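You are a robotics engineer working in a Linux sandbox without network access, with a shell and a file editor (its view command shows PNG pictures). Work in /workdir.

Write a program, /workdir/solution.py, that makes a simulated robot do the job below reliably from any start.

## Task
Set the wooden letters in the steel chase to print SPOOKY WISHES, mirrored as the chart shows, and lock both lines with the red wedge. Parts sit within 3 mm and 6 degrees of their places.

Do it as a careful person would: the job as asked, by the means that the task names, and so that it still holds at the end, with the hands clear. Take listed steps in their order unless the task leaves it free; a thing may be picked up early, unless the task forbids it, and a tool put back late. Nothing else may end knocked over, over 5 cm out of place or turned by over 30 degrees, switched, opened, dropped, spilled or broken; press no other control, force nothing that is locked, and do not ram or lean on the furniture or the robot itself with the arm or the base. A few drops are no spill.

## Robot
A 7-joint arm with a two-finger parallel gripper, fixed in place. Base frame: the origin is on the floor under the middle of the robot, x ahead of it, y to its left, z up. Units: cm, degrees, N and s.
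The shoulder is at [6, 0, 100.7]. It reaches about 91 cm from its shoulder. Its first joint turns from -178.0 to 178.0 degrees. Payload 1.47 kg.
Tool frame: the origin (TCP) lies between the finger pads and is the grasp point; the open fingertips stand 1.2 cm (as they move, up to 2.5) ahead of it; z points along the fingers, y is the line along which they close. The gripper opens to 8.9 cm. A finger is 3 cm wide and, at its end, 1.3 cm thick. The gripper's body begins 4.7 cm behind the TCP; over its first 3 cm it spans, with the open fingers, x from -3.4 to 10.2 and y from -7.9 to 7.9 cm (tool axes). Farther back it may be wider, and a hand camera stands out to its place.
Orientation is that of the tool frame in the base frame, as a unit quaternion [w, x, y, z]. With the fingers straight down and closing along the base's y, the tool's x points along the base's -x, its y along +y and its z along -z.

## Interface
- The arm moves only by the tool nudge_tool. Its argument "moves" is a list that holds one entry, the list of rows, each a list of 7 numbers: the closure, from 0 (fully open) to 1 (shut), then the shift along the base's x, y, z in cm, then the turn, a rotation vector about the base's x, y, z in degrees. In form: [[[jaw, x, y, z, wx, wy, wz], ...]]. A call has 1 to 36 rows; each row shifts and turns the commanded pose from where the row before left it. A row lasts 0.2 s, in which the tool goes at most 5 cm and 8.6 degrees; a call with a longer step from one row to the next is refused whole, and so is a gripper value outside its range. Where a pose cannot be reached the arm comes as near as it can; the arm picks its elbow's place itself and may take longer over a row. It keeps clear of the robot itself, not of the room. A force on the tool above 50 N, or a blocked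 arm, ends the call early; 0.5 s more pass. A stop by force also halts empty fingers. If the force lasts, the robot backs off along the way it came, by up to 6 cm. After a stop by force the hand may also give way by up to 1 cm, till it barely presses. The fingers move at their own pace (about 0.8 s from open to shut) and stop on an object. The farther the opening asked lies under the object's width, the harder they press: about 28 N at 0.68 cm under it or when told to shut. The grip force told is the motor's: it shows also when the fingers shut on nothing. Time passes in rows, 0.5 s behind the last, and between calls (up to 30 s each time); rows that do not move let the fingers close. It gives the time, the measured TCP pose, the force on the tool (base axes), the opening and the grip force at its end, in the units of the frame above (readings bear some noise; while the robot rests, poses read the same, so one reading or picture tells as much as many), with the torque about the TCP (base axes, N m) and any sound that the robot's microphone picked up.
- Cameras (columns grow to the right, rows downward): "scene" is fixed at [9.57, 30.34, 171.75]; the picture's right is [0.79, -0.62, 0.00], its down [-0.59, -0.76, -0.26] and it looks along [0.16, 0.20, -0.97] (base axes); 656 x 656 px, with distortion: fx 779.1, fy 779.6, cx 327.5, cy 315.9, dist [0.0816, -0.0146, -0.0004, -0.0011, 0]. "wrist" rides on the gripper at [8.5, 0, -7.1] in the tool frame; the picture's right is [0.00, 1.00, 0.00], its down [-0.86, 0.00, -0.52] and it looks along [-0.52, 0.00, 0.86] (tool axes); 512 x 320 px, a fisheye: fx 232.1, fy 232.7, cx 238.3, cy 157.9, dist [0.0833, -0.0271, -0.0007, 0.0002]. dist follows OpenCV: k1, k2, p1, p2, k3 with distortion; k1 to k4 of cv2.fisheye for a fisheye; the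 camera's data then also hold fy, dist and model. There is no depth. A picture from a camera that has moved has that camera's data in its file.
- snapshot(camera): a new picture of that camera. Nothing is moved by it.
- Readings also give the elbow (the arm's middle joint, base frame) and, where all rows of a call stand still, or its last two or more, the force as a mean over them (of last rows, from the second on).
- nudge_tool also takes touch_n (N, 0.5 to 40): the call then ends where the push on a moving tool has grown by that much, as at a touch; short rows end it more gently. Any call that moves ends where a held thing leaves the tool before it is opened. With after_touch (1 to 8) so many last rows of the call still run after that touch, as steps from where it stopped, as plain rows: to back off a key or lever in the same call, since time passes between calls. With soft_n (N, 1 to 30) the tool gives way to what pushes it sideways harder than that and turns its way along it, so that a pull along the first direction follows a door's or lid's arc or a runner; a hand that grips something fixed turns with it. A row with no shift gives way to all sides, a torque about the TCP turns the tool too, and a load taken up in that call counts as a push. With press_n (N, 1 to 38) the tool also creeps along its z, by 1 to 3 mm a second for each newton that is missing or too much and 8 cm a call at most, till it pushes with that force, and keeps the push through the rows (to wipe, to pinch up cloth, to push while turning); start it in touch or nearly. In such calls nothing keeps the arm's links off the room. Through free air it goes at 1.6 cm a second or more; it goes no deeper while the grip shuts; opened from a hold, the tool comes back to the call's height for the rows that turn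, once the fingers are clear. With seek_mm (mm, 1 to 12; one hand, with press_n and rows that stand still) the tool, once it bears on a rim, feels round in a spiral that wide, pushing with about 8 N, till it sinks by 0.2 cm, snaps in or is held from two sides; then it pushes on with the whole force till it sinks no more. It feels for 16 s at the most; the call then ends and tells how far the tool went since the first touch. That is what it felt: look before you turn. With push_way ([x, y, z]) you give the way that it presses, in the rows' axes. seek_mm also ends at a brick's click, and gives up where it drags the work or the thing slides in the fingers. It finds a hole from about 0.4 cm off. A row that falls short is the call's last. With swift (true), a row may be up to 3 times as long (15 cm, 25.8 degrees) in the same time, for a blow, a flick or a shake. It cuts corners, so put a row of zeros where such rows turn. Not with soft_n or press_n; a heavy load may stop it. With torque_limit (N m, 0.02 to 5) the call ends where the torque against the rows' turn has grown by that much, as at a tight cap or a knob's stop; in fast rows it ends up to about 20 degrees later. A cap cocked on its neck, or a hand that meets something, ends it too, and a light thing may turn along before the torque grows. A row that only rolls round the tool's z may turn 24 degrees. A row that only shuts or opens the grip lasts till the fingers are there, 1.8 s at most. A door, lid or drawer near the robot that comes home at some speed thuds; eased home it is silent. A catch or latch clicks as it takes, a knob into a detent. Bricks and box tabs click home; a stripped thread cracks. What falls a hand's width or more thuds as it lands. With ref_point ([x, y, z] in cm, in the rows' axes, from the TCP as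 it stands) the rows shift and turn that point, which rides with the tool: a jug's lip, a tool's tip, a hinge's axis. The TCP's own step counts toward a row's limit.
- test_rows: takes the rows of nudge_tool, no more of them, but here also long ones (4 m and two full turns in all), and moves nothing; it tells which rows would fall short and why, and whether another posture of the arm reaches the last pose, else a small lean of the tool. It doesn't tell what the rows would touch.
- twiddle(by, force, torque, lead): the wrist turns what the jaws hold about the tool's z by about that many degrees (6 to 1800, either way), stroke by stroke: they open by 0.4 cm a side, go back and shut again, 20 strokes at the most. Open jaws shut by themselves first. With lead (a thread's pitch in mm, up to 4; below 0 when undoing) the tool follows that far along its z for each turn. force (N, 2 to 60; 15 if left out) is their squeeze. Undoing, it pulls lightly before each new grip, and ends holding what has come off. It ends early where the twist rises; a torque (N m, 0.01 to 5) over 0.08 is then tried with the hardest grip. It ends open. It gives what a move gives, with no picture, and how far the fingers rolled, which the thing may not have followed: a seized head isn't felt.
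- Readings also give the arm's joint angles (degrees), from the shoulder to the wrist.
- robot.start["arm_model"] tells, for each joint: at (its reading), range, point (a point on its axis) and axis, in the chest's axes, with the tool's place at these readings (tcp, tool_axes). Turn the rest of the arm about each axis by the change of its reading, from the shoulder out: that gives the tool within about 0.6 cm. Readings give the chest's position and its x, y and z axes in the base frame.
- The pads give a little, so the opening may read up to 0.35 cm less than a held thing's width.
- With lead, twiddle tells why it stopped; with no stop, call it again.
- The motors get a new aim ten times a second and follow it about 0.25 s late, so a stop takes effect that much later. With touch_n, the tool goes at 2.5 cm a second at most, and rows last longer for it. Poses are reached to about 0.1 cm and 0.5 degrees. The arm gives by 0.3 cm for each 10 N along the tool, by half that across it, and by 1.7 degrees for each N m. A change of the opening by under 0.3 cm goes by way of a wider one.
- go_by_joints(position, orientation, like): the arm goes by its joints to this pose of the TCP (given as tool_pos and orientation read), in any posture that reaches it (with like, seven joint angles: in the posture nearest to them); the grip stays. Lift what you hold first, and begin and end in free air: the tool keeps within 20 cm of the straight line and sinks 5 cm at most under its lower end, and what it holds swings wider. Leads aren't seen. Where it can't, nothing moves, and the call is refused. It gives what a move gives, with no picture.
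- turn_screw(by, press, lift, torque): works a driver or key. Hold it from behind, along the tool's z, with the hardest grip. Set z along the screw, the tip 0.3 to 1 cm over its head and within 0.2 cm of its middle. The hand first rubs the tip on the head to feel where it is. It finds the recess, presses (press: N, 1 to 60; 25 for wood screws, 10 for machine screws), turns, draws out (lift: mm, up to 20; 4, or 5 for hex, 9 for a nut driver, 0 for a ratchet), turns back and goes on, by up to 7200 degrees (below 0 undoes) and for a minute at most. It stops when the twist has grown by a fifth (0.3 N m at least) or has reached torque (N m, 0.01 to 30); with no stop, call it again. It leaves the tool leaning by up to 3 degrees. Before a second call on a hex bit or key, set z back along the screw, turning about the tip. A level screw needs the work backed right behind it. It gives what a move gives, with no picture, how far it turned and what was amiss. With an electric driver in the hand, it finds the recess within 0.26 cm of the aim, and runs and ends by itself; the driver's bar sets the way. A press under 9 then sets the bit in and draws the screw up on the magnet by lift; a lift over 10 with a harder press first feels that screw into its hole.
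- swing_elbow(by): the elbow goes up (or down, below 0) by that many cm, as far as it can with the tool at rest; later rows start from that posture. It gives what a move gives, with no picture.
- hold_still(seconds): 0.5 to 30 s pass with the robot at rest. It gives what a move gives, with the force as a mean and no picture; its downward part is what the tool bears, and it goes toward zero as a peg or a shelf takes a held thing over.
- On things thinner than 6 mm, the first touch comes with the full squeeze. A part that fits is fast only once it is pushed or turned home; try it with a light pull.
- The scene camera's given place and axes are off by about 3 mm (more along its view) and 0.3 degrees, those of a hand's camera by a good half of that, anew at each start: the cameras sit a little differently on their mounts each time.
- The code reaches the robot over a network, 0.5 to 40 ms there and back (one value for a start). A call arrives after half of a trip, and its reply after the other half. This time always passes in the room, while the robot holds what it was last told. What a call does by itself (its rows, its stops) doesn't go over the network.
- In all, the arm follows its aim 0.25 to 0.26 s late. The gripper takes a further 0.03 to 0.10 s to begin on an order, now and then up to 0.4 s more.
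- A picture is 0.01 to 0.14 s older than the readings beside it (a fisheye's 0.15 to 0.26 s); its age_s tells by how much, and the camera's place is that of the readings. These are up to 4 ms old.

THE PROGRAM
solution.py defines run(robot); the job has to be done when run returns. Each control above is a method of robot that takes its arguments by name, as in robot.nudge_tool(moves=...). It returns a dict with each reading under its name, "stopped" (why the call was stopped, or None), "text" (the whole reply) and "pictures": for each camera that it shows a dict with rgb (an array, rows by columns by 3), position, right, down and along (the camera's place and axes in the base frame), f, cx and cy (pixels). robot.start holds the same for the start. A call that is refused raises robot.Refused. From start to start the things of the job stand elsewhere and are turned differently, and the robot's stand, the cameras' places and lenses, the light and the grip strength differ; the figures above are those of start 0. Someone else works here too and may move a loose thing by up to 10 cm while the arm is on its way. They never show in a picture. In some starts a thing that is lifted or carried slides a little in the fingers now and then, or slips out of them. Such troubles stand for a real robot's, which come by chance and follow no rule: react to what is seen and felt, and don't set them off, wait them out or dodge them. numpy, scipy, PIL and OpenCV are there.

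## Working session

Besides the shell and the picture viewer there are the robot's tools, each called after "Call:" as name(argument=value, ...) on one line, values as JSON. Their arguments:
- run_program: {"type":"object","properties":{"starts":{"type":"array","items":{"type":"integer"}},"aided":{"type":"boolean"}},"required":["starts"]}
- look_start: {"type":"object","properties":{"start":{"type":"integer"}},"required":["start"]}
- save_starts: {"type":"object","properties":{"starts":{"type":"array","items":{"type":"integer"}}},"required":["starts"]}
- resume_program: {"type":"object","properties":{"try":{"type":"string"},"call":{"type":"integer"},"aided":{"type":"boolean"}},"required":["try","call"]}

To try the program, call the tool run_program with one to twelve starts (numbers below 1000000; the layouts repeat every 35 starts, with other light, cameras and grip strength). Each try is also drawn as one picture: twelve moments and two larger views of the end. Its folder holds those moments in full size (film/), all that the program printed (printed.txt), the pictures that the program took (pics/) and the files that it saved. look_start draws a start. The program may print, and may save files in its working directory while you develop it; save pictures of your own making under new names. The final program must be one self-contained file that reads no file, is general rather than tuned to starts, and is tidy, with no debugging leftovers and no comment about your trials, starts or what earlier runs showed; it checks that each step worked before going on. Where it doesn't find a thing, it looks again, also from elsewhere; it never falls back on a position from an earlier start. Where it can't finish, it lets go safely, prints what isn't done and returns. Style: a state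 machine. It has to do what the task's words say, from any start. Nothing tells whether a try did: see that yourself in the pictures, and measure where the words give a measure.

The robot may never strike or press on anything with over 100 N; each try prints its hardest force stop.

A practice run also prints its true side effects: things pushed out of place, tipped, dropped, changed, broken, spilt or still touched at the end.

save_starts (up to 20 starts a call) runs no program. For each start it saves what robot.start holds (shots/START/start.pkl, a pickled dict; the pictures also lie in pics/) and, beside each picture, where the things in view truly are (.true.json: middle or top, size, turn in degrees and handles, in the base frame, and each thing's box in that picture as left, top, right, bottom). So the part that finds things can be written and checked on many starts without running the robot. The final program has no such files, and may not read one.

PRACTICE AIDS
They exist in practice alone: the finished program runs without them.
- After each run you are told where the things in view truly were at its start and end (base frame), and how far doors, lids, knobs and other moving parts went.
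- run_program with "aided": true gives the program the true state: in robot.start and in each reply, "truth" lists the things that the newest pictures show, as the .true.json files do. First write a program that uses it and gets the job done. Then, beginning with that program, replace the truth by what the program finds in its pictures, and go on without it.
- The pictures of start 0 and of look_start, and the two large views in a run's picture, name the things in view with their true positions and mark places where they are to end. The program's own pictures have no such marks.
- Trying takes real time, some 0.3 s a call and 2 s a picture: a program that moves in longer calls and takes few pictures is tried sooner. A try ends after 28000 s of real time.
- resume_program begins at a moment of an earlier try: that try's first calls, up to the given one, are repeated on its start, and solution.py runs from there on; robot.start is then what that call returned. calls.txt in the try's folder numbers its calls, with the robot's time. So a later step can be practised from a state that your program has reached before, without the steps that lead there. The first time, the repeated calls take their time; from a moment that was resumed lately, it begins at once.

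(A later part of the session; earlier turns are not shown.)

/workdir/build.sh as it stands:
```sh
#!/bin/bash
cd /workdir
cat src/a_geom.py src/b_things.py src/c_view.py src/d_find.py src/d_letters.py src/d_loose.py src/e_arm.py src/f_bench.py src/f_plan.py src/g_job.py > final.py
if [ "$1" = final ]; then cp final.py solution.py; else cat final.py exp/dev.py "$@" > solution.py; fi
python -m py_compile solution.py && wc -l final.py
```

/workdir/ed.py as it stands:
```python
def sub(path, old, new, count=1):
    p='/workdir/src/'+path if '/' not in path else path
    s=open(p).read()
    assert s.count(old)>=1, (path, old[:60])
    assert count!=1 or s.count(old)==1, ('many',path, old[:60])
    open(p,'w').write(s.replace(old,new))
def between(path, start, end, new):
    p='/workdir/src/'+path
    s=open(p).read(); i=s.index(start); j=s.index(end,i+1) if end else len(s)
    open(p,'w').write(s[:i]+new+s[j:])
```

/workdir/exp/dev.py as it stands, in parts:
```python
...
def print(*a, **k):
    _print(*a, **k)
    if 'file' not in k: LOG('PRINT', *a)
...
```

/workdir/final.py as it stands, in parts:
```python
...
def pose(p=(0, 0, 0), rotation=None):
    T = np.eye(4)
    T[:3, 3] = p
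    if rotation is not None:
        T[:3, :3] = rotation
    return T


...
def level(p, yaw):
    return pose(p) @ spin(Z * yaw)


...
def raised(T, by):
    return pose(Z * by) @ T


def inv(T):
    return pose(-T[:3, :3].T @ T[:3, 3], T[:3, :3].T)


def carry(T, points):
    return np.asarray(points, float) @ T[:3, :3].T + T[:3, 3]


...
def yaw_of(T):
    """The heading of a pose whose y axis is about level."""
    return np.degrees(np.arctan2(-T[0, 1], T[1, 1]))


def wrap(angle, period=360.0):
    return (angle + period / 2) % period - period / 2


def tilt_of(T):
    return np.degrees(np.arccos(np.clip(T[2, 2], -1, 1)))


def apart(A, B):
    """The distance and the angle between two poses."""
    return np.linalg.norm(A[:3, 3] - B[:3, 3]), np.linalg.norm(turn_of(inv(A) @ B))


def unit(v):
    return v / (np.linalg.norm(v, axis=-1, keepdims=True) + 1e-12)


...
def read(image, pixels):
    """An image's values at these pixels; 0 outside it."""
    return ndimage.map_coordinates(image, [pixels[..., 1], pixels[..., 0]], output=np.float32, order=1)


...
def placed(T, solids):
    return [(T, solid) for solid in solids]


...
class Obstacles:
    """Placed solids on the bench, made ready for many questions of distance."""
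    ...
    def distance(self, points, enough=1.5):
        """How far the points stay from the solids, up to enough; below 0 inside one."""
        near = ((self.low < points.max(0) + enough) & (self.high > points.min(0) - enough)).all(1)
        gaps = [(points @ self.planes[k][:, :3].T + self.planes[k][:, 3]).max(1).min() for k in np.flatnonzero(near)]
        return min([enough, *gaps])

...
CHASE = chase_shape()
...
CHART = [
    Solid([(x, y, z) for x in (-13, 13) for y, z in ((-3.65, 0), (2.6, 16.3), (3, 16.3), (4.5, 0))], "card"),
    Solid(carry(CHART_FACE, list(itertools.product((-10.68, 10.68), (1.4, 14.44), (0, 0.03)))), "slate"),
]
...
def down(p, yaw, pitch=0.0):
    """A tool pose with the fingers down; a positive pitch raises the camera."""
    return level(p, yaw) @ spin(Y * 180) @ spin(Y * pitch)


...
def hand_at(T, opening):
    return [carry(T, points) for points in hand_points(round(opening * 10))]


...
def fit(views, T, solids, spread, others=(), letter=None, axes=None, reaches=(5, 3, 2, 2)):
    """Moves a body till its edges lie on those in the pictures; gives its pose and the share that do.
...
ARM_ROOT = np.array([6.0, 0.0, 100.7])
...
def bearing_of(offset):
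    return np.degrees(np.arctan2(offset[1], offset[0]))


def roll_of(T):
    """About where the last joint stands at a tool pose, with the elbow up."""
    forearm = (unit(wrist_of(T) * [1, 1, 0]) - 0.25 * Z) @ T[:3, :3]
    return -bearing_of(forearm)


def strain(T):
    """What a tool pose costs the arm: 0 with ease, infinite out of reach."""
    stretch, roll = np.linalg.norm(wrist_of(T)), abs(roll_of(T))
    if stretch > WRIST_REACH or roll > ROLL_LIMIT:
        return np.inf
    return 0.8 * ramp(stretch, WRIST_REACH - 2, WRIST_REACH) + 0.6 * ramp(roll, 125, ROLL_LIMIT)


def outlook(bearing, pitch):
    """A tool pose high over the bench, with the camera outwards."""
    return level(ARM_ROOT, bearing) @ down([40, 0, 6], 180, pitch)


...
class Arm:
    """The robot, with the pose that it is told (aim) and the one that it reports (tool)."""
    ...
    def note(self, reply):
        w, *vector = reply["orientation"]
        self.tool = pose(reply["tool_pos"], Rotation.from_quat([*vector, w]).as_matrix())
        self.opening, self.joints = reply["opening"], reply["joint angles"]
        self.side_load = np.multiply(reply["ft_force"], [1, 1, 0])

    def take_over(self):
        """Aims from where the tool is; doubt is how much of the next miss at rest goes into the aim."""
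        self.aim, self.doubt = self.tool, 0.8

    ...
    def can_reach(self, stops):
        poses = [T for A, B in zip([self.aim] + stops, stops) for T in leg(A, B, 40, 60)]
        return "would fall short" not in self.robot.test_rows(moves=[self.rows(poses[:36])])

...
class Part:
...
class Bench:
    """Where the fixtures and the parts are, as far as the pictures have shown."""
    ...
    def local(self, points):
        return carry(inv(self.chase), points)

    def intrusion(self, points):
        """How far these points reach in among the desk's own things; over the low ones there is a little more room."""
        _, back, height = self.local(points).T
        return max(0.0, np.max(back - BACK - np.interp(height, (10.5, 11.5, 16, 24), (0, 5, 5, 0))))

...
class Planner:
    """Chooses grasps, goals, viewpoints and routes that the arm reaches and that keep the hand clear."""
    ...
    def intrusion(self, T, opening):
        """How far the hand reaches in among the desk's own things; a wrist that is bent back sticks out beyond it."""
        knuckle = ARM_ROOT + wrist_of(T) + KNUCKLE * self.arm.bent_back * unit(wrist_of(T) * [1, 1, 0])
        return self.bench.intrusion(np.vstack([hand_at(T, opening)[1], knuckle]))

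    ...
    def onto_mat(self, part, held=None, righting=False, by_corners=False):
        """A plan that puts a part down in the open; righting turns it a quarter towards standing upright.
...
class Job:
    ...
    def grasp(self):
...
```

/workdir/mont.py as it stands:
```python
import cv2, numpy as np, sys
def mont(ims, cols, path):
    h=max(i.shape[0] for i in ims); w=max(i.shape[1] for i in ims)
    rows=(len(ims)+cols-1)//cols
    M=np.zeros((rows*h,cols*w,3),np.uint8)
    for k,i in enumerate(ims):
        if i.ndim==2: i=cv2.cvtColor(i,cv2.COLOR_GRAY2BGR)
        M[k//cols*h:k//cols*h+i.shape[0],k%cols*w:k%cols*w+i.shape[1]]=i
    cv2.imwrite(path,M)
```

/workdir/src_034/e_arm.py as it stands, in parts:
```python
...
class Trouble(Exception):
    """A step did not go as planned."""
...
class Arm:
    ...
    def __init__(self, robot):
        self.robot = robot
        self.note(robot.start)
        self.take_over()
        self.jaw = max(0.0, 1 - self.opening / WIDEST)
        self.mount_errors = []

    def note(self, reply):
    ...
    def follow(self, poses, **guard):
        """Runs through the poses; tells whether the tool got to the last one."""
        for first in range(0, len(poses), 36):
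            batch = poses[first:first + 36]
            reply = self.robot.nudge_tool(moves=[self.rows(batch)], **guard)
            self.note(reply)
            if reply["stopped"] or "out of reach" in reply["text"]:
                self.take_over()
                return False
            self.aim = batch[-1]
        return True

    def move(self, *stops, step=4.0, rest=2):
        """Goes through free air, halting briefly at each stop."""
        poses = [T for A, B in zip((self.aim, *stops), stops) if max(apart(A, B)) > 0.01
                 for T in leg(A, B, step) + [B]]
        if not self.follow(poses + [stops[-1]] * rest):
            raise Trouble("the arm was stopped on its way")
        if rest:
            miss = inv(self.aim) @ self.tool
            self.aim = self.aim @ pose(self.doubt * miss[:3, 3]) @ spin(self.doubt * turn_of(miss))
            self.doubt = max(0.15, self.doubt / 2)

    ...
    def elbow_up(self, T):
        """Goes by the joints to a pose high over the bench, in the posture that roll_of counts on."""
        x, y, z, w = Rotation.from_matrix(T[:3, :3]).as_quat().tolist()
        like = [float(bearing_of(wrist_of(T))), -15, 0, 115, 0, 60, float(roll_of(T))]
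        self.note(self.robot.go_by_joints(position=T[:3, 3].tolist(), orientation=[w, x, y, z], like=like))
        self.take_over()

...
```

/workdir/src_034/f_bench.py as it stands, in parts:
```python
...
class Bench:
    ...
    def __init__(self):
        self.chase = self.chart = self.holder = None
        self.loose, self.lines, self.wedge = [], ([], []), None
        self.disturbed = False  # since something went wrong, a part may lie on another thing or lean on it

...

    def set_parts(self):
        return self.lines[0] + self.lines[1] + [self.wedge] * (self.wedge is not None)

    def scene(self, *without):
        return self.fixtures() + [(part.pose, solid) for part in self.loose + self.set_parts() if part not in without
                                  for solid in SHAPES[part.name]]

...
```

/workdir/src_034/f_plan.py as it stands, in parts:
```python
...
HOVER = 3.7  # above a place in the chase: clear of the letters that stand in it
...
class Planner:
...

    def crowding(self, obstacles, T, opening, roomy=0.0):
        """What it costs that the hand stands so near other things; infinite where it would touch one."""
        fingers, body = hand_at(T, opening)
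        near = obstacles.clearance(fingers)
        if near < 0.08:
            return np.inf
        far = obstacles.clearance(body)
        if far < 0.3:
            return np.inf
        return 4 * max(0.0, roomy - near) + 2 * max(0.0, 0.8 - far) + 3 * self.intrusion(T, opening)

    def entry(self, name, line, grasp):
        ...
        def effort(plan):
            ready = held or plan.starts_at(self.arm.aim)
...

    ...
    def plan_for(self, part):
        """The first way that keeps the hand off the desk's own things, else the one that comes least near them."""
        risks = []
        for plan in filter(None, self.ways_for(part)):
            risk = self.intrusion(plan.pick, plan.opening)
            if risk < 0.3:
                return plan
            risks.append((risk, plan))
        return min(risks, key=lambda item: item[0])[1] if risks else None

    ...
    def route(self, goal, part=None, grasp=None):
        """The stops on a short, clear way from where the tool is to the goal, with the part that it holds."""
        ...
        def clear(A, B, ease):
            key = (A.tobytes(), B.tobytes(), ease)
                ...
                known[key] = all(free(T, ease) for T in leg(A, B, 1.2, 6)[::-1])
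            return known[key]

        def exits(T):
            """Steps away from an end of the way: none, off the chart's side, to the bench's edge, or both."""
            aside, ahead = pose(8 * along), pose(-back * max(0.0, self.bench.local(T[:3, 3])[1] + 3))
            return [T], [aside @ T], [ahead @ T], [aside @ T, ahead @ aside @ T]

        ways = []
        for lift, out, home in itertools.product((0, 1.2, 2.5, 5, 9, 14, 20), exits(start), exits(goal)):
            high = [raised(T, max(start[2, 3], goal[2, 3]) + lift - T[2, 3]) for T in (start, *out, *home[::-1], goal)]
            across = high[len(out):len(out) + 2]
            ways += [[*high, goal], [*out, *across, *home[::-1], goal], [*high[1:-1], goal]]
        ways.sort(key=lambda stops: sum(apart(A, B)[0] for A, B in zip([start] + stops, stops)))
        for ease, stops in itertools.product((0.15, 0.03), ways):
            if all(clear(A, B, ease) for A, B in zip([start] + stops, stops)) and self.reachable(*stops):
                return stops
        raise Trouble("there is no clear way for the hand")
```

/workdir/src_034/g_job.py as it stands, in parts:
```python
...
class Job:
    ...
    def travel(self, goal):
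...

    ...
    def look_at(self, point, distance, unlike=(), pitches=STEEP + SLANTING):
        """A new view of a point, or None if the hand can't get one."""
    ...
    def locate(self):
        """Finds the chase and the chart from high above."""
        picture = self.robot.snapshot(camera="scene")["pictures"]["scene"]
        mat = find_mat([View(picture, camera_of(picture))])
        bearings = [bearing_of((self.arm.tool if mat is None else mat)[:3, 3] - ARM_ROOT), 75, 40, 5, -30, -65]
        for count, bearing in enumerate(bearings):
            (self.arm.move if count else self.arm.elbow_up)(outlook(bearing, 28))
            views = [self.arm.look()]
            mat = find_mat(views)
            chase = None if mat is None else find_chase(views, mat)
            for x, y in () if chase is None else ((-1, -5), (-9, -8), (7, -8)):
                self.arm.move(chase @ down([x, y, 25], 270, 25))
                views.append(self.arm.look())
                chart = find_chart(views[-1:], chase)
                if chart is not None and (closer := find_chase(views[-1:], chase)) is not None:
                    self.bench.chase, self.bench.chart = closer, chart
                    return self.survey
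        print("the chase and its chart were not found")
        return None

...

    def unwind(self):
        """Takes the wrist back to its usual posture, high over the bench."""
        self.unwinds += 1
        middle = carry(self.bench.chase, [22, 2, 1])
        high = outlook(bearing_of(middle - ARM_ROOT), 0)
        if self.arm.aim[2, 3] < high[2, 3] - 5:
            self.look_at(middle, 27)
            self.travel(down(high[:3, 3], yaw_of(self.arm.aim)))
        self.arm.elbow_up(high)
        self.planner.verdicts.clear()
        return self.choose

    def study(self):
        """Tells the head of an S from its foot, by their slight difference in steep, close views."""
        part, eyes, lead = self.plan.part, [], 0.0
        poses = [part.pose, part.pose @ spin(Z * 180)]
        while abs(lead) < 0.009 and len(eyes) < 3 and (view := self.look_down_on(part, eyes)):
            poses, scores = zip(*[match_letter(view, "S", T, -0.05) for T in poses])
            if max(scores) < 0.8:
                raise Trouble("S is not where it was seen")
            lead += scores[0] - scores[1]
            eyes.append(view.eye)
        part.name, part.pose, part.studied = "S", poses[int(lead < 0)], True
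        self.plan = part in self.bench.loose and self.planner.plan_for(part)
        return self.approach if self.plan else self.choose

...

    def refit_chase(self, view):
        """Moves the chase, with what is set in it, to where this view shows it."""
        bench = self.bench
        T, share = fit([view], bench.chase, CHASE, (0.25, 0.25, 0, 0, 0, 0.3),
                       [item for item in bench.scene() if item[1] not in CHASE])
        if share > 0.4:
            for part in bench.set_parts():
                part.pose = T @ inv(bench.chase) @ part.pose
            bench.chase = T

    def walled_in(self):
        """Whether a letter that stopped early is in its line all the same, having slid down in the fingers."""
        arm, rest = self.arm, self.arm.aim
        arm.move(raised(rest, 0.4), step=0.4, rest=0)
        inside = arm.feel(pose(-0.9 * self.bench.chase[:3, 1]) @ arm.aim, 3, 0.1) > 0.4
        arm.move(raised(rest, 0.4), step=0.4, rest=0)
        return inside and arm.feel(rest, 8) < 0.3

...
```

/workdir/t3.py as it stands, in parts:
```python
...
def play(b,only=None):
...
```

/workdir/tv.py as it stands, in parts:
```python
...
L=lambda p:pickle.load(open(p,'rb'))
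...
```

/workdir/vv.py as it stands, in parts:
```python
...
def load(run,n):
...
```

```bash
cd /workdir && cat > t46.py <<'E'
import pickle,glob,numpy as np,cv2,re
from final import *
np.set_printoptions(suppress=True,precision=2)
res=[]
for r in sorted(glob.glob('runs/0[23]*')):
    fs=sorted(glob.glob(r+'/v*.pkl')); prev=None; items=[]
    for f in fs:
        try: v=pickle.load(open(f,'rb'))
        except Exception: continue
        t=v['truth'] or []; t=t.get('things',t) if isinstance(t,dict) else t
        c=[(tuple(x['centre'][:2]),x.get('turn',x.get('yaw'))) for x in t if 'chart' in x['name']]
        if c and prev and c!=prev: res.append((0,r[5:]+' MOVED before '+f[-7:-4]))
        prev=c or prev
    if not fs or v['chart'] is None: continue
    O=Obstacles(placed(v['chart'],CHART)); C=v['chase']; last=None
    for l in open(r+'/log.txt'):
        m=re.match(r'\s+#(\d+) view (\d+)',l)
        if m: last=int(m.group(2))
        m=re.match(r'  plan (\S+) \[([^\]]*)\] yaw (\S+) tilt 0 \| G \[([^\]]*)\] yaw (\S+) tilt (\S+) op (\S+) \| goal \[([^\]]*)\] yaw (\S+) tilt 0',l)
        if m: plan=m
        if l.startswith('GRASP') and plan:
            n=lambda s:[float(x) for x in s.split()]
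            for sg in (1,-1):
                G=down(n(plan.group(4)),float(plan.group(5)),sg*float(plan.group(6)))
                if -(carry(inv(G),Z*1.8))[0]**2>-4: break
            cands=[down(n(plan.group(4)),float(plan.group(5)),sg*float(plan.group(6))) for sg in (1,-1)]
            G=min(cands,key=lambda G:abs(carry(inv(G),Z*1.8)[0]))
            T=C@level(n(plan.group(2)),float(plan.group(3)))@G
            pts=np.concatenate(hand_at(T,float(plan.group(7))))
            d=O.distance(pts,9)
            if d<1.3:
                k=np.argmin([O.distance(p[None],9) for p in pts])
                res.append((d,'%s v%s %s d %.2f hand %s chart %s tilt %s op %s'%(r[5:],last,plan.group(1),d,carry(inv(T),pts[k]).round(1),carry(inv(v['chart']),pts[k]).round(1),plan.group(6),plan.group(7))))
for d,s in sorted(res): print(s)
E
python t46.py
```

```text
026_start145 v28 Y d -2.60 hand [10.2 -1.5 -5.3] chart [9.7 1.4 5. ] tilt 20.0 op 4.2
036_start312 v100 S d -2.45 hand [ 9.7 -1.5 -5.9] chart [10.2  1.5  6.2] tilt 20.0 op 4.2
026_start143 v46 H d -2.44 hand [ 0.2  7.6 -4.4] chart [9.8 1.5 6.5] tilt 60.0 op 3.5
031_start200 v15 P d -1.98 hand [ 1.  -6.  -6.1] chart [10.7  1.7  8.4] tilt 30.0 op 3.4
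026_start145 v122 Y d -1.83 hand [ 8.5 -1.  -5.3] chart [3.5 2.  7. ] tilt 20.0 op 3.4
031_start205 v52 H d -1.66 hand [10.2  1.5 -5.3] chart [11.3  1.8  8.9] tilt 0.0 op 4.2
034_start271 v45 S d -1.49 hand [10.2  1.5 -5.3] chart [11.4  0.7  7.3] tilt 10.0 op 4.2
034_start271 v55 S d -1.49 hand [10.2  1.5 -5.3] chart [11.4  0.7  7.3] tilt 10.0 op 4.2
026_start142 v36 I d -1.19 hand [-1.  -8.4 -6. ] chart [6.8 1.  8.7] tilt 30.0 op 4.2
031_start207 v18 O d -1.01 hand [10.2 -1.1 -8.1] chart [12.   1.6 10. ] tilt 10.0 op 4.2
031_start190 v42 I d -0.91 hand [-1.   8.4 -7.4] chart [12.1  1.6 11. ] tilt 10.0 op 2.7
033_start260 v45 I d -0.87 hand [-1.   8.4 -7.4] chart [12.1  1.5 11. ] tilt 10.0 op 2.7
034_start258 v48 I d -0.37 hand [-3.5 -5.3 -6. ] chart [12.6  0.4  9.6] tilt 0.0 op 4.2
034_start258 v56 I d -0.37 hand [-3.5 -5.3 -6. ] chart [12.6  0.4  9.6] tilt 0.0 op 4.2
026_start142 MOVED before 016
031_start175 MOVED before 039
031_start177 MOVED before 016
036_start315 MOVED before 096
031_start190 v51 H d 0.01 hand [ 1.5 -3.4  2.3] chart [13.   1.9  3.4] tilt 60.0 op 4.3
033_start260 v60 H d 0.17 hand [ 1.5 -3.4  2.3] chart [13.2  2.   3.4] tilt 60.0 op 4.3
032_start225 v56 H d 0.23 hand [ 1.5 -3.4  2.3] chart [13.2  2.1  3.4] tilt 60.0 op 4.3
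036_start303 v44 S d 0.28 hand [ 1.2 -3.7  1.1] chart [13.3 -2.   3.7] tilt 30.0 op 4.2
033_start260 v63 H d 0.31 hand [ 1.5 -3.8  2.2] chart [13.3  0.9  1.9] tilt 20.0 op 5.0
026_start149 v35 I d 0.36 hand [ 1.  -7.6 -4.4] chart [11.5 -1.   8. ] tilt 10.0 op 4.2
026_start145 v165 Y d 0.37 hand [-5.4 -3.  -7.5] chart [ 7.5 -0.2 10.1] tilt 20.0 op 3.4
026_start149 v47 E d 0.39 hand [ 1.  -8.4 -6. ] chart [13.4  0.7  8.9] tilt 45.0 op 4.2
036_start315 v95 I d 0.40 hand [-0.8 -3.7 -1.8] chart [13.2 -2.6  4. ] tilt 60.0 op 2.0
031_start175 v38 I d 0.44 hand [ 0.3 -3.7 -1.8] chart [13.3 -2.1  5.3] tilt 60.0 op 2.0
031_start175 v45 I d 0.44 hand [ 0.3 -3.7 -1.8] chart [13.3 -2.1  5.3] tilt 60.0 op 2.0
032_start233 v48 S d 0.50 hand [ 1.2 -3.7  1.1] chart [13.5 -1.8  3.7] tilt 30.0 op 4.2
034_start264 v69 H d 0.54 hand [ 1.8 -4.8 -2. ] chart [13.5 -1.3  6.7] tilt 30.0 op 4.2
031_start177 v15 P d 0.60 hand [ 1.3 -4.1 -1.9] chart [13.6 -1.1  5.8] tilt 60.0 op 2.7
026_start142 v15 P d 0.61 hand [ 1.3 -4.1 -1.9] chart [13.6 -1.2  5.8] tilt 60.0 op 2.7
031_start176 v30 Y d 0.62 hand [ -3.5  -5.3 -10.5] chart [13.6  0.9 13.6] tilt 10.0 op 4.2
033_start229 v52 H d 0.63 hand [ 1.8 -4.8 -2. ] chart [13.6 -1.   6.7] tilt 30.0 op 4.2
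026_start141 v32 Y d 0.65 hand [ -3.5  -5.3 -10.5] chart [13.6  1.  13.6] tilt 10.0 op 4.2
026_start146 v62 I d 0.69 hand [-1.   8.4 -6. ] chart [13.7  0.1  9.6] tilt 0.0 op 4.2
033_start260 v37 Y d 0.69 hand [1.5 3.4 2.3] chart [13.7 -0.8  1.9] tilt 20.0 op 4.2
031_start177 v35 I d 0.70 hand [-5.4  3.  -7.5] chart [ 8.2 -0.6  9.9] tilt 10.0 op 2.7
026_start141 v37 Y d 0.71 hand [-3.5 -5.3 -9.5] chart [13.7  0.5 12.6] tilt 10.0 op 4.2
034_start246 v69 Y d 0.74 hand [ -3.5  -5.3 -10.5] chart [13.7  0.9 13.6] tilt 10.0 op 4.2
034_start264 v143 Y d 0.75 hand [ 1.   8.4 -6. ] chart [-3.3 -0.5 10.5] tilt 10.0 op 3.5
031_start179 v18 P d 0.75 hand [ 1.8 -5.2 -2.9] chart [13.7 -1.6  7. ] tilt 30.0 op 3.4
033_start230 v19 O d 0.76 hand [-3.5 -5.3 -6. ] chart [13.8 -0.7  9.6] tilt 0.0 op 4.2
031_start195 v54 O d 0.76 hand [-3.5 -5.3 -6. ] chart [13.8 -0.5  9.6] tilt 0.0 op 4.2
026_start146 v67 S d 0.79 hand [ 1.   7.6 -4.4] chart [13.8  0.2  8.4] tilt 30.0 op 3.5
036_start312 v88 S d 0.79 hand [ 3.5  4.6 -6. ] chart [13.7  4.3 10.4] tilt 10.0 op 4.2
036_start312 v20 O d 0.80 hand [10.2 -1.5 -5.3] chart [13.8  3.3  8.9] tilt 0.0 op 4.2
032_start233 v24 K d 0.80 hand [10.2 -1.5 -5.3] chart [12.9  0.1 12. ] tilt 20.0 op 3.7
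032_start225 v39 Y d 0.81 hand [ 3.5  5.3 -6. ] chart [13.8  1.4 10.4] tilt 20.0 op 4.2
033_start242 v120 S d 0.81 hand [ 1.8 -4.8 -1.7] chart [13.7  4.8  5.7] tilt 60.0 op 4.7
031_start190 v53 H d 0.84 hand [-5.4  1.2 -8. ] chart [13.8  0.4 11.6] tilt 0.0 op 4.2
036_start303 v24 K d 0.85 hand [10.2 -1.5 -5.3] chart [13.   0.1 12. ] tilt 20.0 op 3.7
026_start144 v16 P d 0.87 hand [ 1.8 -5.2 -2.9] chart [13.8 -1.9  7. ] tilt 30.0 op 3.4
032_start217 v45 H d 0.87 hand [ 1.  -7.6 -4.4] chart [13.5 -1.4  8.4] tilt 30.0 op 4.2
031_start207 v49 S d 0.89 hand [ 1.8 -4.8 -1.7] chart [13.9  4.9  5.7] tilt 60.0 op 4.7
034_start249 v16 P d 0.90 hand [ 8.7 -1.5 -8.1] chart [13.9  4.  14.1] tilt 20.0 op 3.4
031_start180 v28 Y d 0.91 hand [10.2 -1.1 -5.9] chart [13.5  0.2 12.5] tilt 20.0 op 4.2
031_start207 v39 S d 0.91 hand [ 3.5  4.6 -6. ] chart [13.8  4.5 10.4] tilt 10.0 op 4.2
032_start225 v58 H d 0.98 hand [-5.4  1.2 -8. ] chart [14.   0.4 11.6] tilt 0.0 op 4.2
036_start312 v98 S d 1.01 hand [ 1.8 -4.8 -1.7] chart [14.   4.8  5.7] tilt 60.0 op 4.7
036_start321 v39 I d 1.02 hand [-0.   8.4 -6.7] chart [13.8 -0.8 10.3] tilt 0.0 op 4.2
033_start242 v109 S d 1.04 hand [ 3.5  4.6 -6. ] chart [14.   4.5 10.4] tilt 10.0 op 4.2
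026_start148 v48 E d 1.04 hand [ 1.8 -4.8 -1.7] chart [13.8 -2.5  5.9] tilt 30.0 op 4.7
026_start150 v25 K d 1.05 hand [10.2  1.1 -5.3] chart [14.   0.  10.8] tilt 10.0 op 4.2
033_start250 v28 Y d 1.08 hand [10.2  1.1 -5.3] chart [14.1  2.  12. ] tilt 20.0 op 4.2
026_start150 v50 H d 1.11 hand [ 9.2  1.5 -5.3] chart [12.3 -1.4  8.9] tilt 0.0 op 4.2
036_start321 v43 S d 1.16 hand [ 1.   7.6 -4.4] chart [14.2 -0.   8.4] tilt 30.0 op 3.5
034_start253 v52 E d 1.17 hand [ 1.8 -4.4 -1. ] chart [14.2 -2.1  5.4] tilt 30.0 op 4.7
031_start190 v34 Y d 1.24 hand [1.5 3.4 2.3] chart [14.2 -0.5  1.9] tilt 20.0 op 4.2
036_start321 v15 P d 1.29 hand [ 3.5 -5.3 -6. ] chart [14.3  0.8 10.8] tilt 10.0 op 4.2
```

```bash
cd /workdir && cat > exp/e20.py <<'E'


def run(robot):
    np.set_printoptions(suppress=True, precision=1)
    arm = Arm(robot)
    chase = level([15.83, 66.74, 75], -45)
    middle = carry(chase, [22, 2, 1]); b = bearing_of(middle - ARM_ROOT)
    print(arm.joints, robot.start["elbow"], [j["range"] for j in robot.start["arm_model"]["joints"]] if isinstance(robot.start.get("arm_model"), dict) and "joints" in robot.start["arm_model"] else "")
    def table():
        for radius in (40, 50, 58):
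            p = outlook(b, 0)[:3, 3]; p = ARM_ROOT + unit((p - ARM_ROOT) * [1, 1, 0]) * radius + Z * 3
            print(radius, *[int(arm.can_reach([down(p, yaw_of(arm.aim) + t, pitch)])) for pitch in (-20, 0, 22) for t in (0, 60, -60)])
        print("up", [int(arm.can_reach([raised(arm.aim, h)])) for h in (3, 6, 10)])
    table()
    r = robot.swing_elbow(by=30); arm.note(r); arm.take_over(); print(arm.joints, r["elbow"], r["stopped"], carry(inv(chase), arm.tool[:3, 3]))
    table()
E
cat final.py exp/e20.py > solution.py; grep -n -B2 -A1 'view 38' runs/036_start315/log.txt | cut -c1-140; sed -n '276,282p' runs/036_start315/calls.txt; cat t3.py | head -60
```

```text
287-    #276 test row 1 (row 1: joint 3, 5 at its end (1 is at the shoulder); short by 9.0 cm and 28.0 degrees; another posture of the arm r
288-    #279 410s n12  [19.22 -2.59 18.3 ] yaw -120.0 tilt 158 F [ 0. -0. -0.] op 3.39 J [ 173  164  -63 -114]  
289:    #280 view 38 
290-    #281 test row 1, 2, 3 (row 1: joint 3, 6 at its end (1 is at the shoulder); short by 0.6 cm and 0.0 degrees; another posture of the 
276 406.2 s test_rows
277 406.2 s test_rows
278 406.7 s test_rows
279 409.6 s nudge_tool
280 409.6 s snapshot
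281 416.0 s test_rows
282 416.1 s test_rows
from tv import *
from types import SimpleNamespace as NS
W=L('world010.pkl')
def world(s):
    C,K,H,Tw=W[s]; b=Bench(); b.chase,b.chart,b.holder=C,K,H
    for x in json.load(open(f'shots/{s}/pics/000_scene.true.json'))['things']:
        if 'letter' in x['name']: b.loose.append(Part(x['name'].split()[1].upper(),level([*x['centre'][:2],75],x['yaw'])))
        if 'wedge' in x['name']: b.loose.append(Part(WEDGE,Tw if x['tilt']>5 else level([*x['centre'][:2],x['foot_top_z'][0]],x['yaw'])))
    return b
def play(b,only=None):
    arm=NS(aim=b.chase@down([20,0,20],270,22),opening=4.,can_reach=lambda st:True,bent_back=False); P=Planner(arm,b); out=[]
    for _ in range(24):
        if not b.wanted(): break
        name,line=next(iter(b.wanted().items())); part=[p for p in b.loose if p.name==name][0]
        t0=time.time(); plan=P.plan_for(part); dt=time.time()-t0
        if not plan: out.append(name+' NONE'); break
        g=plan.grasp.tool; pit=np.degrees(np.arcsin(plan.pick[2,0])); nv=''
        if name=='S': nv=next(('' if d==15.5 else ' v%d'%d for d in (15.5,18,22) if P.viewpoint(part.middle,d,(),STEEP) is not None),' NOVIEW')
        r1=None
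        try:
            arm.opening=plan.opening; r1=P.route(raised(plan.pick,APPROACH)); arm.aim=raised(plan.pick,APPROACH); arm.opening=plan.grasp.width
            r2=P.route(raised(plan.goal@g,HOVER),part,plan.grasp); arm.aim=raised(plan.goal@g,HOVER); hh=max((T@inv(g))[2,3] for T in r2)-75
        except Trouble: hh=-1-(r1 is not None)
        intr=P.intrusion(plan.pick,plan.opening)
        out.append('%s%s%s%d%s%s%s%s'%(name[0],'' if plan.final else '>mat','x' if abs(g[1,1])<.7 else '|',round(pit),' h%.0f'%hh if hh>8 or hh<0 else '',' i%.1f'%intr if intr>.3 else '',nv,' %.0fs'%dt if dt>8 else ''))
        if plan.final:
            b.loose.remove(part)
            if line is None: b.wedge=part
            else: part.pose=b.in_line(line,b.line_end(line)-WIDTHS[name]/2); b.lines[line].append(part)
            if only: break
        else: part.pose=plan.goal; part.handled=True
    return ', '.join(out)
if __name__=='__main__':
  for s in [int(a) for a in sys.argv[1:]] or W: print(s,play(world(s)),flush=True)
```

Call:
resume_program(try="036_start315", call=279, aided=true)

```text
start 315: the program ran to its end; ended at 411 s after 61 calls; force stops 0; side effects: none; picture: runs/037_start315/film.png
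truly, at the start (base frame, cm): letter s block middle [32.0, 42.9, 76.2], turned 135.0 degrees; letter p block middle [39.2, 52.6, 76.2], turned 106.0 degrees; letter o block middle [37.9, 64.2, 76.2], turned -40.0 degrees; letter o block middle [37.2, 40.9, 76.2], turned -156.0 degrees; letter k block middle [36.4, 56.6, 76.2], turned 55.0 degrees; letter y block middle [21.0, 52.9, 76.2], turned 39.0 degrees; letter w block middle [53.0, 49.0, 76.2], turned 176.0 degrees; letter i block middle [35.3, 68.5, 76.2], turned 122.0 degrees; letter s block middle [22.5, 58.1, 76.2], turned 51.0 degrees; letter h block middle [28.0, 56.5, 76.2], turned 158.0 degrees; letter e block middle [32.7, 61.2, 76.2], turned 66.0 degrees; letter s block middle [30.0, 49.5, 76.2], turned 74.0 degrees; locking wedge middle [44.2, 48.1, 77.0], turned 93.0 degrees
truly, at the end (base frame, cm): letter s block middle [21.8, 64.0, 76.7], turned -45.0 degrees; letter p block middle [20.4, 65.3, 76.7], turned -45.0 degrees; letter o block middle [18.9, 66.9, 76.7], turned -44.0 degrees; letter o block middle [32.7, 50.4, 76.2], turned 153.0 degrees; letter k block middle [36.4, 56.6, 76.2], turned 55.0 degrees; letter y block middle [21.0, 52.9, 76.2], turned 39.0 degrees; letter w block middle [53.0, 49.0, 76.2], turned 176.0 degrees; letter i block middle [35.3, 68.5, 76.2], turned 122.0 degrees; letter s block middle [22.5, 58.1, 76.2], turned 51.0 degrees; letter h block middle [28.0, 56.5, 76.2], turned 158.0 degrees; letter e block middle [32.7, 61.2, 76.2], turned 66.0 degrees; letter s block middle [29.4, 49.6, 76.2], turned 80.0 degrees; locking wedge middle [44.2, 48.1, 77.0], turned 93.0 degrees; pen pot middle [48.4, 67.5, 79.9], turned 135.0 degrees; type chart middle [20.7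, 79.4, 83.1], turned -35.0 degrees; desk lamp switch middle [59.1, 65.0, 77.2], slid to -0.0 (shut 0.0, open 0.2)
truly, parts that move: desk lamp switch slides from 0 (shut) to 2 (open) mm: -0 at the start, -0 to -0 on the way, -0 at the end; swing lid turns from 0 (shut) to 80 (open) degrees: 0 at the start, 0 to 0 on the way, 0 at the end
[-98.9, -40.3, 172.4, 66.7, 163.7, -62.9, -113.5] [10.05, 22.42, 119.58] 
40 0 0 0 0 0 0 1 0 1
50 0 0 0 0 0 0 1 0 0
58 0 0 0 0 0 0 0 0 0
up [1, 1, 1]
[-98.9, -40.3, 172.4, 66.7, 163.7, -62.9, -113.5] [10.05, 22.42, 119.58] None [19.1 -2.6 18.3]
40 0 0 0 0 0 0 1 0 1
50 0 0 0 0 0 0 1 0 0
58 0 0 0 0 0 0 0 0 0
up [1, 1, 1]
```

```bash
cd /workdir && cat ed.py | head -12; cat tv.py | head -12; python - <<'E'
s=open('t3.py').read()
s=s.replace("intr=P.intrusion(plan.pick,plan.opening)","intr=P.intrusion(plan.pick,plan.opening); cd=Obstacles(placed(b.chart,CHART)).distance(hand_at(plan.pick,plan.opening)[1]); nv+=' c%.1f'%cd if cd<1.05 else ''")
s=s.replace("hh>8 or","hh>5 or")
s=s.replace("    return ', '.join(out)","    return '%d: '%len(out)+', '.join(o for o in out if ' ' in o or '>' in o)")
open('t3.py','w').write(s)
E
./build.sh final >/dev/null; (python t3.py $(seq 0 17) > a1.txt 2>&1 & python t3.py $(seq 18 34) > a2.txt 2>&1; wait); cat a1.txt a2.txt > a.txt; cat a.txt
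```

```text
def sub(path, old, new, count=1):
    p='/workdir/src/'+path if '/' not in path else path
    s=open(p).read()
    assert s.count(old)>=1, (path, old[:60])
    assert count!=1 or s.count(old)==1, ('many',path, old[:60])
    open(p,'w').write(s.replace(old,new))
def between(path, start, end, new):
    p='/workdir/src/'+path
    s=open(p).read(); i=s.index(start); j=s.index(end,i+1) if end else len(s)
    open(p,'w').write(s[:i]+new+s[j:])
import pickle,json,time,glob,sys
for f in sorted(glob.glob('src/[a-g]_*.py')): exec(compile(open(f).read(),f,'exec'))
from mont import mont
L=lambda p:pickle.load(open(p,'rb'))
def toolof(c):
    q=c['orientation']; return pose(c['tool_pos'],Rotation.from_quat([*q[1:],q[0]]).as_matrix())
def mkview(f,fix=np.eye(4)):
    c=L(f); T=toolof(c); o=c['opening'] or 8.9
    v=View(c,T@fix@inv(T)@camera_of(c),placed(T,finger_shape(o)+link_shape(o))); v.tool=T; v.c=c; v.opening=o; return v
def draw(v,items,z=2,crop=None):
    im=cv2.resize(np.clip(255*(v.rgb[:,:,::-1]/255)**.75,0,255).astype(np.uint8),None,fx=z,fy=z,interpolation=cv2.INTER_CUBIC)
    for T,solids,letter,others in items:
Traceback (most recent call last):
  File "/workdir/t3.py", line 34, in <module>
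    for s in [int(a) for a in sys.argv[1:]] or W: print(s,play(world(s)),flush=True)
                                                               ~~~~~^^^
  File "/workdir/t3.py", line 5, in world
    C,K,H,Tw=W[s]; b=Bench(); b.chase,b.chart,b.holder=C,K,H
             ~^^^
KeyError: 0
Traceback (most recent call last):
  File "/workdir/t3.py", line 34, in <module>
    for s in [int(a) for a in sys.argv[1:]] or W: print(s,play(world(s)),flush=True)
                                                               ~~~~~^^^
  File "/workdir/t3.py", line 5, in world
    C,K,H,Tw=W[s]; b=Bench(); b.chase,b.chart,b.holder=C,K,H
             ~^^^
KeyError: 18
```

```bash
cd /workdir && cat > t47.py <<'E'
from t3 import *
import re
def worlds():
    out={}
    for r in sorted(glob.glob('runs/0[23]*')):
        k=int(r.split('start')[1])%35
        for f in sorted(glob.glob(r+'/v*.pkl'))[:20]:
            try: v=L(f)
            except Exception: continue
            if v['plan'] and v['holder'] is not None and len(v['loose'])==13 and not v['lines'][0]:
                out[k]=(v['chase'],v['chart'],v['holder'],v['loose']); break
    return out
import os
if not os.path.exists('worlds.pkl'): pickle.dump(worlds(),open('worlds.pkl','wb'))
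WW=L('worlds.pkl')
for s in sorted(WW)[int(sys.argv[1])::2]:
    b=Bench(); b.chase,b.chart,b.holder,loose=WW[s]; b.loose=[Part(n,T) for n,T,_ in loose]
    if hasattr(b,'sightings'): b.sightings=[b.chase]
    print(s,play(b),flush=True)
E
python t47.py 2 >/dev/null 2>&1 & sleep 25; kill %1 2>/dev/null; (python t47.py 0 > a1.txt 2>&1 & python t47.py 1 > a2.txt 2>&1; wait); cat a1.txt a2.txt | sort -n > a.txt; cat a.txt
```

```text
0 14: W|20 h5, I>matx60 c0.3 12s
1 13: S|20 h13, Y|10 c0.7, S|10 h7
2 14: P>matx60 c0.5 9s
4 14: P>matx20 c0.9, W|0 h5
5 14: Y>mat|20 c0.8, Yx0 h9
6 15: P>mat|20, Ox20 h5, Kx20 h7, Y>matx20, S|30 c1.0
7 13: H|30 h5 c0.8
8 16: K>matx20, E>mat|30 c1.0 15s, S>mat|20
9 14: S|20 h5, Y|0 h7, I|10 h5 c0.8, E|45 h9 c0.4, S>matx0
10 14: O|45 h7, Kx0 h9 c0.8, Y|10 h7, H>mat|60 c0.5 22s, H|10 h7
13 14: P>matx10 12s, I|0 h5
15 15: Sx10 h5, Y>mat|20 c0.8 9s, Yx0 h9, H>mat|60 23s, H|10 h7, S|-10 h7
17 13: Y|10 h5
19 15: S>matx20 10s, Y>matx20 8s, H|30 c0.8
20 14: O|0 h7 c0.9, w>mat|60 h7
22 14: O|30 h5, Y>matx20
23 13: Kx20 c0.8, I|20 h5, S|30 h5 c0.9
25 15: Sx10 h9, P>matx20 c0.8, Ox0 h5, O|10 h9, Y>matx10 9s
26 13: S|10 c1.0
30 14: Ox10 h7, K|0 h7, Y>mat|30 9s, H|0 h9
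31 14: S|0 h7, Y|0 h7, W|0 h7, S|0 h7, E|0 h7, S>matx60 12s, S|0 h5
32 14: S>mat|60 9s, O|10 h5, Y|-10 h5, Ix0 h7, H|0 h9, S|10 h9 c1.0
33 13: 
34 13: I|10 h7
```

```bash
cd /workdir && python - <<'E'
from ed import *
# chase anchored to its sightings
sub('f_bench.py','''        self.chase = self.chart = self.holder = None
''','''        self.chase = self.chart = self.holder = None
        self.sightings = []  # of the chase
''')
sub('f_bench.py','''    def set_parts(self):
''','''    def sight_chase(self, T):
        """Takes the chase, with what is set in it, to a new sighting, as far as that agrees with the others."""
        self.sightings.append(T)
        first = self.sightings[0]
        offsets = np.array([[*carry(inv(first), S[:3, 3])[:2], yaw_of(inv(first) @ S)] for S in self.sightings])
        usual = np.median(offsets, 0)
        x, y, yaw = np.where(abs(offsets[-1] - usual) < (0.22, 0.22, 0.6), offsets[-1], usual)
        chase = first @ level([x, y, 0], yaw)
        for part in self.set_parts():
            part.pose = chase @ inv(self.chase) @ part.pose
        self.chase = chase

    def set_parts(self):
''')
between('g_job.py','    def refit_chase(self, view):','    def walled_in','''    def refit_chase(self, view):
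        """Finds the chase in a view, so that the view's own small error drops out."""
        others = [item for item in self.bench.scene() if item[1] not in CHASE]
        T, share = fit([view], self.bench.chase, CHASE, (0.25, 0.25, 0, 0, 0, 0.3), others)
        if share > 0.5:
            self.bench.sight_chase(T)

''')
sub('g_job.py','''                    self.bench.chase, self.bench.chart = closer, chart
''','''                    self.bench.sight_chase(closer)
                    self.bench.chart = chart
''')
# low routes
sub('f_plan.py','''        ways = []
        for lift, out, home''','''        def effort(stops):
            """The length of a way. With a part in the fingers height counts too: if it slips, it falls farther."""
            length = sum(apart(A, B)[0] for A, B in zip([start] + stops, stops))
            return length + 5 * len(load) * max(T[2, 3] for T in stops)

        ways = []
        for lift, out, home''')
sub('f_plan.py','''            across = high[len(out):len(out) + 2]
            ways += [[*high, goal], [*out, *across, *home[::-1], goal], [*high[1:-1], goal]]
        ways.sort(key=lambda stops: sum(apart(A, B)[0] for A, B in zip([start] + stops, stops)))
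        for ease, stops in itertools.product((0.15, 0.03), ways):
''','''            leaving, arriving = high[:len(out) + 1], high[len(out) + 1:]
            turned = pose(leaving[-1][:3, 3], goal[:3, :3])
            ways += [[*high, goal], [*out, leaving[-1], arriving[0], *home[::-1], goal], [*high[1:-1], goal],
                     [*leaving, turned, *arriving, goal]]
        for ease, stops in itertools.product((0.15, 0.03), sorted(ways, key=effort)):
''')
# wider berth for the chart
sub('f_plan.py','''        return 4 * max(0.0, roomy - near) + 2 * max(0.0, 0.8 - far) + 3 * self.intrusion(T, opening)
''','''        brushing = 1.3 - Obstacles(placed(self.bench.chart, CHART)).distance(body, 1.3)  # the chart is easily pushed
        return 4 * max(0.0, roomy - near) + 2 * max(0.0, 0.8 - far) + 3 * (self.intrusion(T, opening) + brushing)
''')
# unwind
between('g_job.py','    def unwind(self):','    def study','''    def unwind(self):
        """Takes the arm back to its usual posture, high over the bench."""
        arm = self.arm
        self.unwinds += 1
        middle = carry(self.bench.chase, [22, 2, 1])
        high = outlook(bearing_of(middle - ARM_ROOT), 0)
        if arm.aim[2, 3] < high[2, 3] - 5:
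            self.look_at(middle, 27)
            tops = (down(high[:3, 3], yaw_of(arm.aim)), pose(high[:3, 3], arm.aim[:3, :3]),
                    raised(arm.aim, high[2, 3] - arm.aim[2, 3]))
            top = next(filter(self.planner.reachable, tops), None)
            if top is None:
                return self.choose
            self.travel(top)
        arm.elbow_up(high)
        self.planner.verdicts.clear()
        return self.choose

''')
# say why the arm stopped
sub('e_arm.py','''        self.mount_errors = []
''','''        self.mount_errors, self.stop = [], None
''')
sub('e_arm.py','''            if reply["stopped"] or "out of reach" in reply["text"]:
''','''            self.stop = reply["stopped"] or "out of reach" in reply["text"] and "out of reach"
            if self.stop:
''')
sub('e_arm.py','''raise Trouble("the arm was stopped on its way")''','''raise Trouble(self.stop.split(";")[0])''')
E
./build.sh final; (python t47.py 0 > a1.txt 2>&1 & python t47.py 1 > a2.txt 2>&1; wait); cat a1.txt a2.txt | sort -n > b.txt; cat b.txt
```

```text
2012 final.py
0 14: W|20 h5, I>matx60 c0.3 10s
1 13: S|20 h13, Y|-10 c0.9
2 14: P>matx60 c0.5
4 14: P>matx45, W|0 h5
5 14: Y>mat|0
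6 15: P>mat|20, Y>matx20, S|30 c1.0
7 13: 
8 16: K>matx20, E>mat|45 14s, S>mat|20
9 14: S|20 h5, E|60 h5 c0.7, S>matx0
10 15: S>mat|20 9s, Kx0 c0.9, H>mat|60 c0.5 23s
13 14: P>matx10 16s
15 15: Y>mat|20, H>mat|60 16s
17 13: Y|10 h5
19 15: S>matx20, Y>matx20
20 14: w>mat|60 h6
22 14: O|30 h5, Y>matx20
23 13: Kx20 c0.8, I|20 h5
25 16: S>mat|0, P>matx30, Y>matx10
26 13: 
30 14: Y>mat|30
31 14: S|0 h5, S>matx60
32 14: S>mat|60 8s
33 13: 
34 13: 
```

```bash
cd /workdir && cat > t48.py <<'E'
from t3 import *
np.set_printoptions(suppress=True,precision=1)
WW=L('worlds.pkl')
base=Planner.crowding
for s,name in ((0,'I'),(2,'P'),(10,'H'),(9,'E'))[int(sys.argv[1])::2]:
    b=Bench(); b.chase,b.chart,b.holder,loose=WW[s]; b.loose=[Part(n,T) for n,T,_ in loose]
    O=Obstacles(placed(b.chart,CHART))
    part=[p for p in b.loose if p.name==name][0]
    print(s,name,'in chart frame',carry(inv(b.chart),part.middle),round(wrap(yaw_of(part.pose)-yaw_of(b.chart))),'reach',np.linalg.norm((part.middle-ARM_ROOT)[:2]).round(1))
    for lim in (0.3,0.7,1.0):
        Planner.crowding=lambda self,ob,T,op,roomy=0.0: np.inf if O.distance(hand_at(T,op)[1])<lim else base(self,ob,T,op,roomy)
        arm=NS(aim=b.chase@down([20,0,20],270,22),opening=4.,can_reach=lambda st:True,bent_back=False); P=Planner(arm,b)
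        for corners in (False,True):
            p=P.onto_mat(part,by_corners=corners)
            if p: print('  ',lim,corners,'pitch',round(np.degrees(np.arcsin(p.pick[2,0]))),'yaw',round(wrap(yaw_of(p.pick)-yaw_of(b.chart))),'G',p.grasp.tool[:3,3],'cost %.1f strain %.1f c%.2f intr %.1f op %.1f'%(p.grasp.cost,strain(p.pick),O.distance(hand_at(p.pick,p.opening)[1]),P.intrusion(p.pick,p.opening),p.opening))
            else: print('  ',lim,corners,None)
E
(python t48.py 0 > a1.txt 2>&1 & python t48.py 1 > a2.txt 2>&1; wait); cat a1.txt a2.txt
```

```text
0 I in chart frame [18.3 -0.4  1.1] 156 reach 74.5
   0.3 False pitch 60 yaw -114 G [0.  2.  3.7] cost 2.8 strain 0.0 c0.31 intr 0.0 op 2.0
   0.3 True pitch 45 yaw -50 G [-0.6  0.3  3.5] cost 1.8 strain 0.0 c1.50 intr 0.0 op 4.5
   0.7 False pitch 60 yaw -24 G [-1.3  0.   3.7] cost 2.4 strain 0.0 c1.50 intr 2.5 op 4.2
   0.7 True pitch 45 yaw -50 G [-0.6  0.3  3.5] cost 1.8 strain 0.0 c1.50 intr 0.0 op 4.5
   1.0 False pitch 60 yaw -24 G [-1.3  0.   3.7] cost 2.4 strain 0.0 c1.50 intr 2.5 op 4.2
   1.0 True pitch 45 yaw -50 G [-0.6  0.3  3.5] cost 1.8 strain 0.0 c1.50 intr 0.0 op 4.5
10 H in chart frame [16.4  5.9  1.1] -97 reach 62.0
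   0.3 False pitch 60 yaw -7 G [0.  2.  3.7] cost 2.8 strain 0.0 c1.50 intr 2.4 op 3.8
   0.3 True pitch 60 yaw -57 G [1.3 1.1 3.2] cost 2.5 strain 0.0 c0.48 intr 0.0 op 4.3
   0.7 False pitch 60 yaw -7 G [0.  2.  3.7] cost 2.8 strain 0.0 c1.50 intr 2.4 op 3.8
   0.7 True pitch -10 yaw -137 G [-0.9  0.8  3.4] cost 1.3 strain 0.0 c1.35 intr 4.9 op 5.0
   1.0 False pitch 60 yaw -7 G [0.  2.  3.7] cost 2.8 strain 0.0 c1.50 intr 2.4 op 3.8
   1.0 True pitch -10 yaw -137 G [-0.9  0.8  3.4] cost 1.3 strain 0.0 c1.35 intr 4.9 op 5.0
2 P in chart frame [17.2  2.1  1.1] 7 reach 76.7
   0.3 False pitch 60 yaw -83 G [ 0.  -1.5  3.7] cost 2.4 strain 0.0 c0.46 intr 0.0 op 2.7
   0.3 True pitch 60 yaw -28 G [ 1.  -0.7  3.2] cost 2.1 strain 0.0 c1.50 intr 2.3 op 4.8
   0.7 False None
   0.7 True pitch 60 yaw -28 G [ 1.  -0.7  3.2] cost 2.1 strain 0.0 c1.50 intr 2.3 op 4.8
   1.0 False None
   1.0 True pitch 60 yaw -28 G [ 1.  -0.7  3.2] cost 2.1 strain 0.0 c1.50 intr 2.3 op 4.8
9 E in chart frame [21.2  6.1  1.1] 98 reach 61.9
   0.3 False pitch 60 yaw -82 G [-1.   0.   3.7] cost 2.1 strain 0.0 c0.61 intr 0.0 op 4.2
   0.3 True pitch 30 yaw -48 G [0.  0.  3.6] cost 1.5 strain 0.0 c1.50 intr 0.0 op 4.7
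   0.7 False pitch 60 yaw -82 G [-2.   0.   3.7] cost 3.3 strain 0.0 c0.89 intr 0.0 op 4.2
   0.7 True pitch 30 yaw -48 G [0.  0.  3.6] cost 1.5 strain 0.0 c1.50 intr 0.0 op 4.7
   1.0 False pitch 60 yaw 8 G [ 0.  -0.8  3.3] cost 1.7 strain 0.0 c1.50 intr 4.6 op 3.3
   1.0 True pitch 30 yaw -48 G [0.  0.  3.6] cost 1.5 strain 0.0 c1.50 intr 0.0 op 4.7
```

```bash
cd /workdir && python - <<'E'
from ed import *
sub('f_plan.py','''        brushing = 1.3 - Obstacles(placed(self.bench.chart, CHART)).distance(body, 1.3)  # the chart is easily pushed
        return 4 * max(0.0, roomy - near) + 2 * max(0.0, 0.8 - far) + 3 * (self.intrusion(T, opening) + brushing)
''','''        risk = self.intrusion(T, opening) + self.brushing(T, opening, 1.3)
        return 4 * max(0.0, roomy - near) + 2 * max(0.0, 0.8 - far) + 3 * risk
''')
sub('f_plan.py','''    def crowding(self, obstacles''','''    def brushing(self, T, opening, margin):
        """How far the hand comes within this margin round the chart, which is light and easily pushed."""
        return margin - Obstacles(placed(self.bench.chart, CHART)).distance(hand_at(T, opening)[1], margin)

    def crowding(self, obstacles''')
sub('f_plan.py','''        """The first way that keeps the hand off the desk's own things, else the one that comes least near them."""''',
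'''        """The first way that keeps the hand off the chart and the desk's own things, else the least risky one."""''')
sub('f_plan.py','''            risk = self.intrusion(plan.pick, plan.opening)
            if''','''            risk = self.intrusion(plan.pick, plan.opening) + 3 * self.brushing(plan.pick, plan.opening, 0.8)
            if''')
E
./build.sh final; cat > t49.py <<'E'
from t3 import *
np.set_printoptions(suppress=True,precision=1)
WW=L('worlds.pkl')
b=Bench(); b.chase,b.chart,b.holder,loose=WW[1]; b.loose=[Part(n,T) for n,T,_ in loose]
part=[p for p in b.loose if p.name=='S'][0]
arm=NS(aim=b.chase@down([20,0,20],270,22),opening=2.8,can_reach=lambda st:True,bent_back=False); P=Planner(arm,b)
p=P.plan_for(part); arm.aim=raised(p.pick,3)
f=lambda T:'%s %.0f t%.0f roll %.0f'%(b.local(T[:3,3]),wrap(yaw_of(T)-yaw_of(b.chase)),tilt_of(T),roll_of(T))
print('chart',f(b.chart)); print(f(arm.aim))
for T in P.route(raised(p.place,HOVER),part,p.grasp): print(f(T))
E
python t49.py;  (python t47.py 0 > a1.txt 2>&1 & python t47.py 1 > a2.txt 2>&1; wait); cat a1.txt a2.txt | sort -n | sed 's/ [0-9]*s\b//g' > c.txt; sed 's/ [0-9]*s\b//g' b.txt | diff - c.txt | grep '^>'
```

```text
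2016 final.py
chart [-10.5  10.7  -0. ] 6 t0 roll -111
[31.  15.6  7. ] -85 t160 roll -13
[31.  -3.  17.2] -85 t160 roll -15
[13.9  2.4 17.2] -180 t160 roll 112
[5.9 2.4 8.2] -180 t160 roll 118
> 0 14: W|20 h5, I>mat|45
> 9 15: S|20 h5, E>mat|30, S>matx0
```

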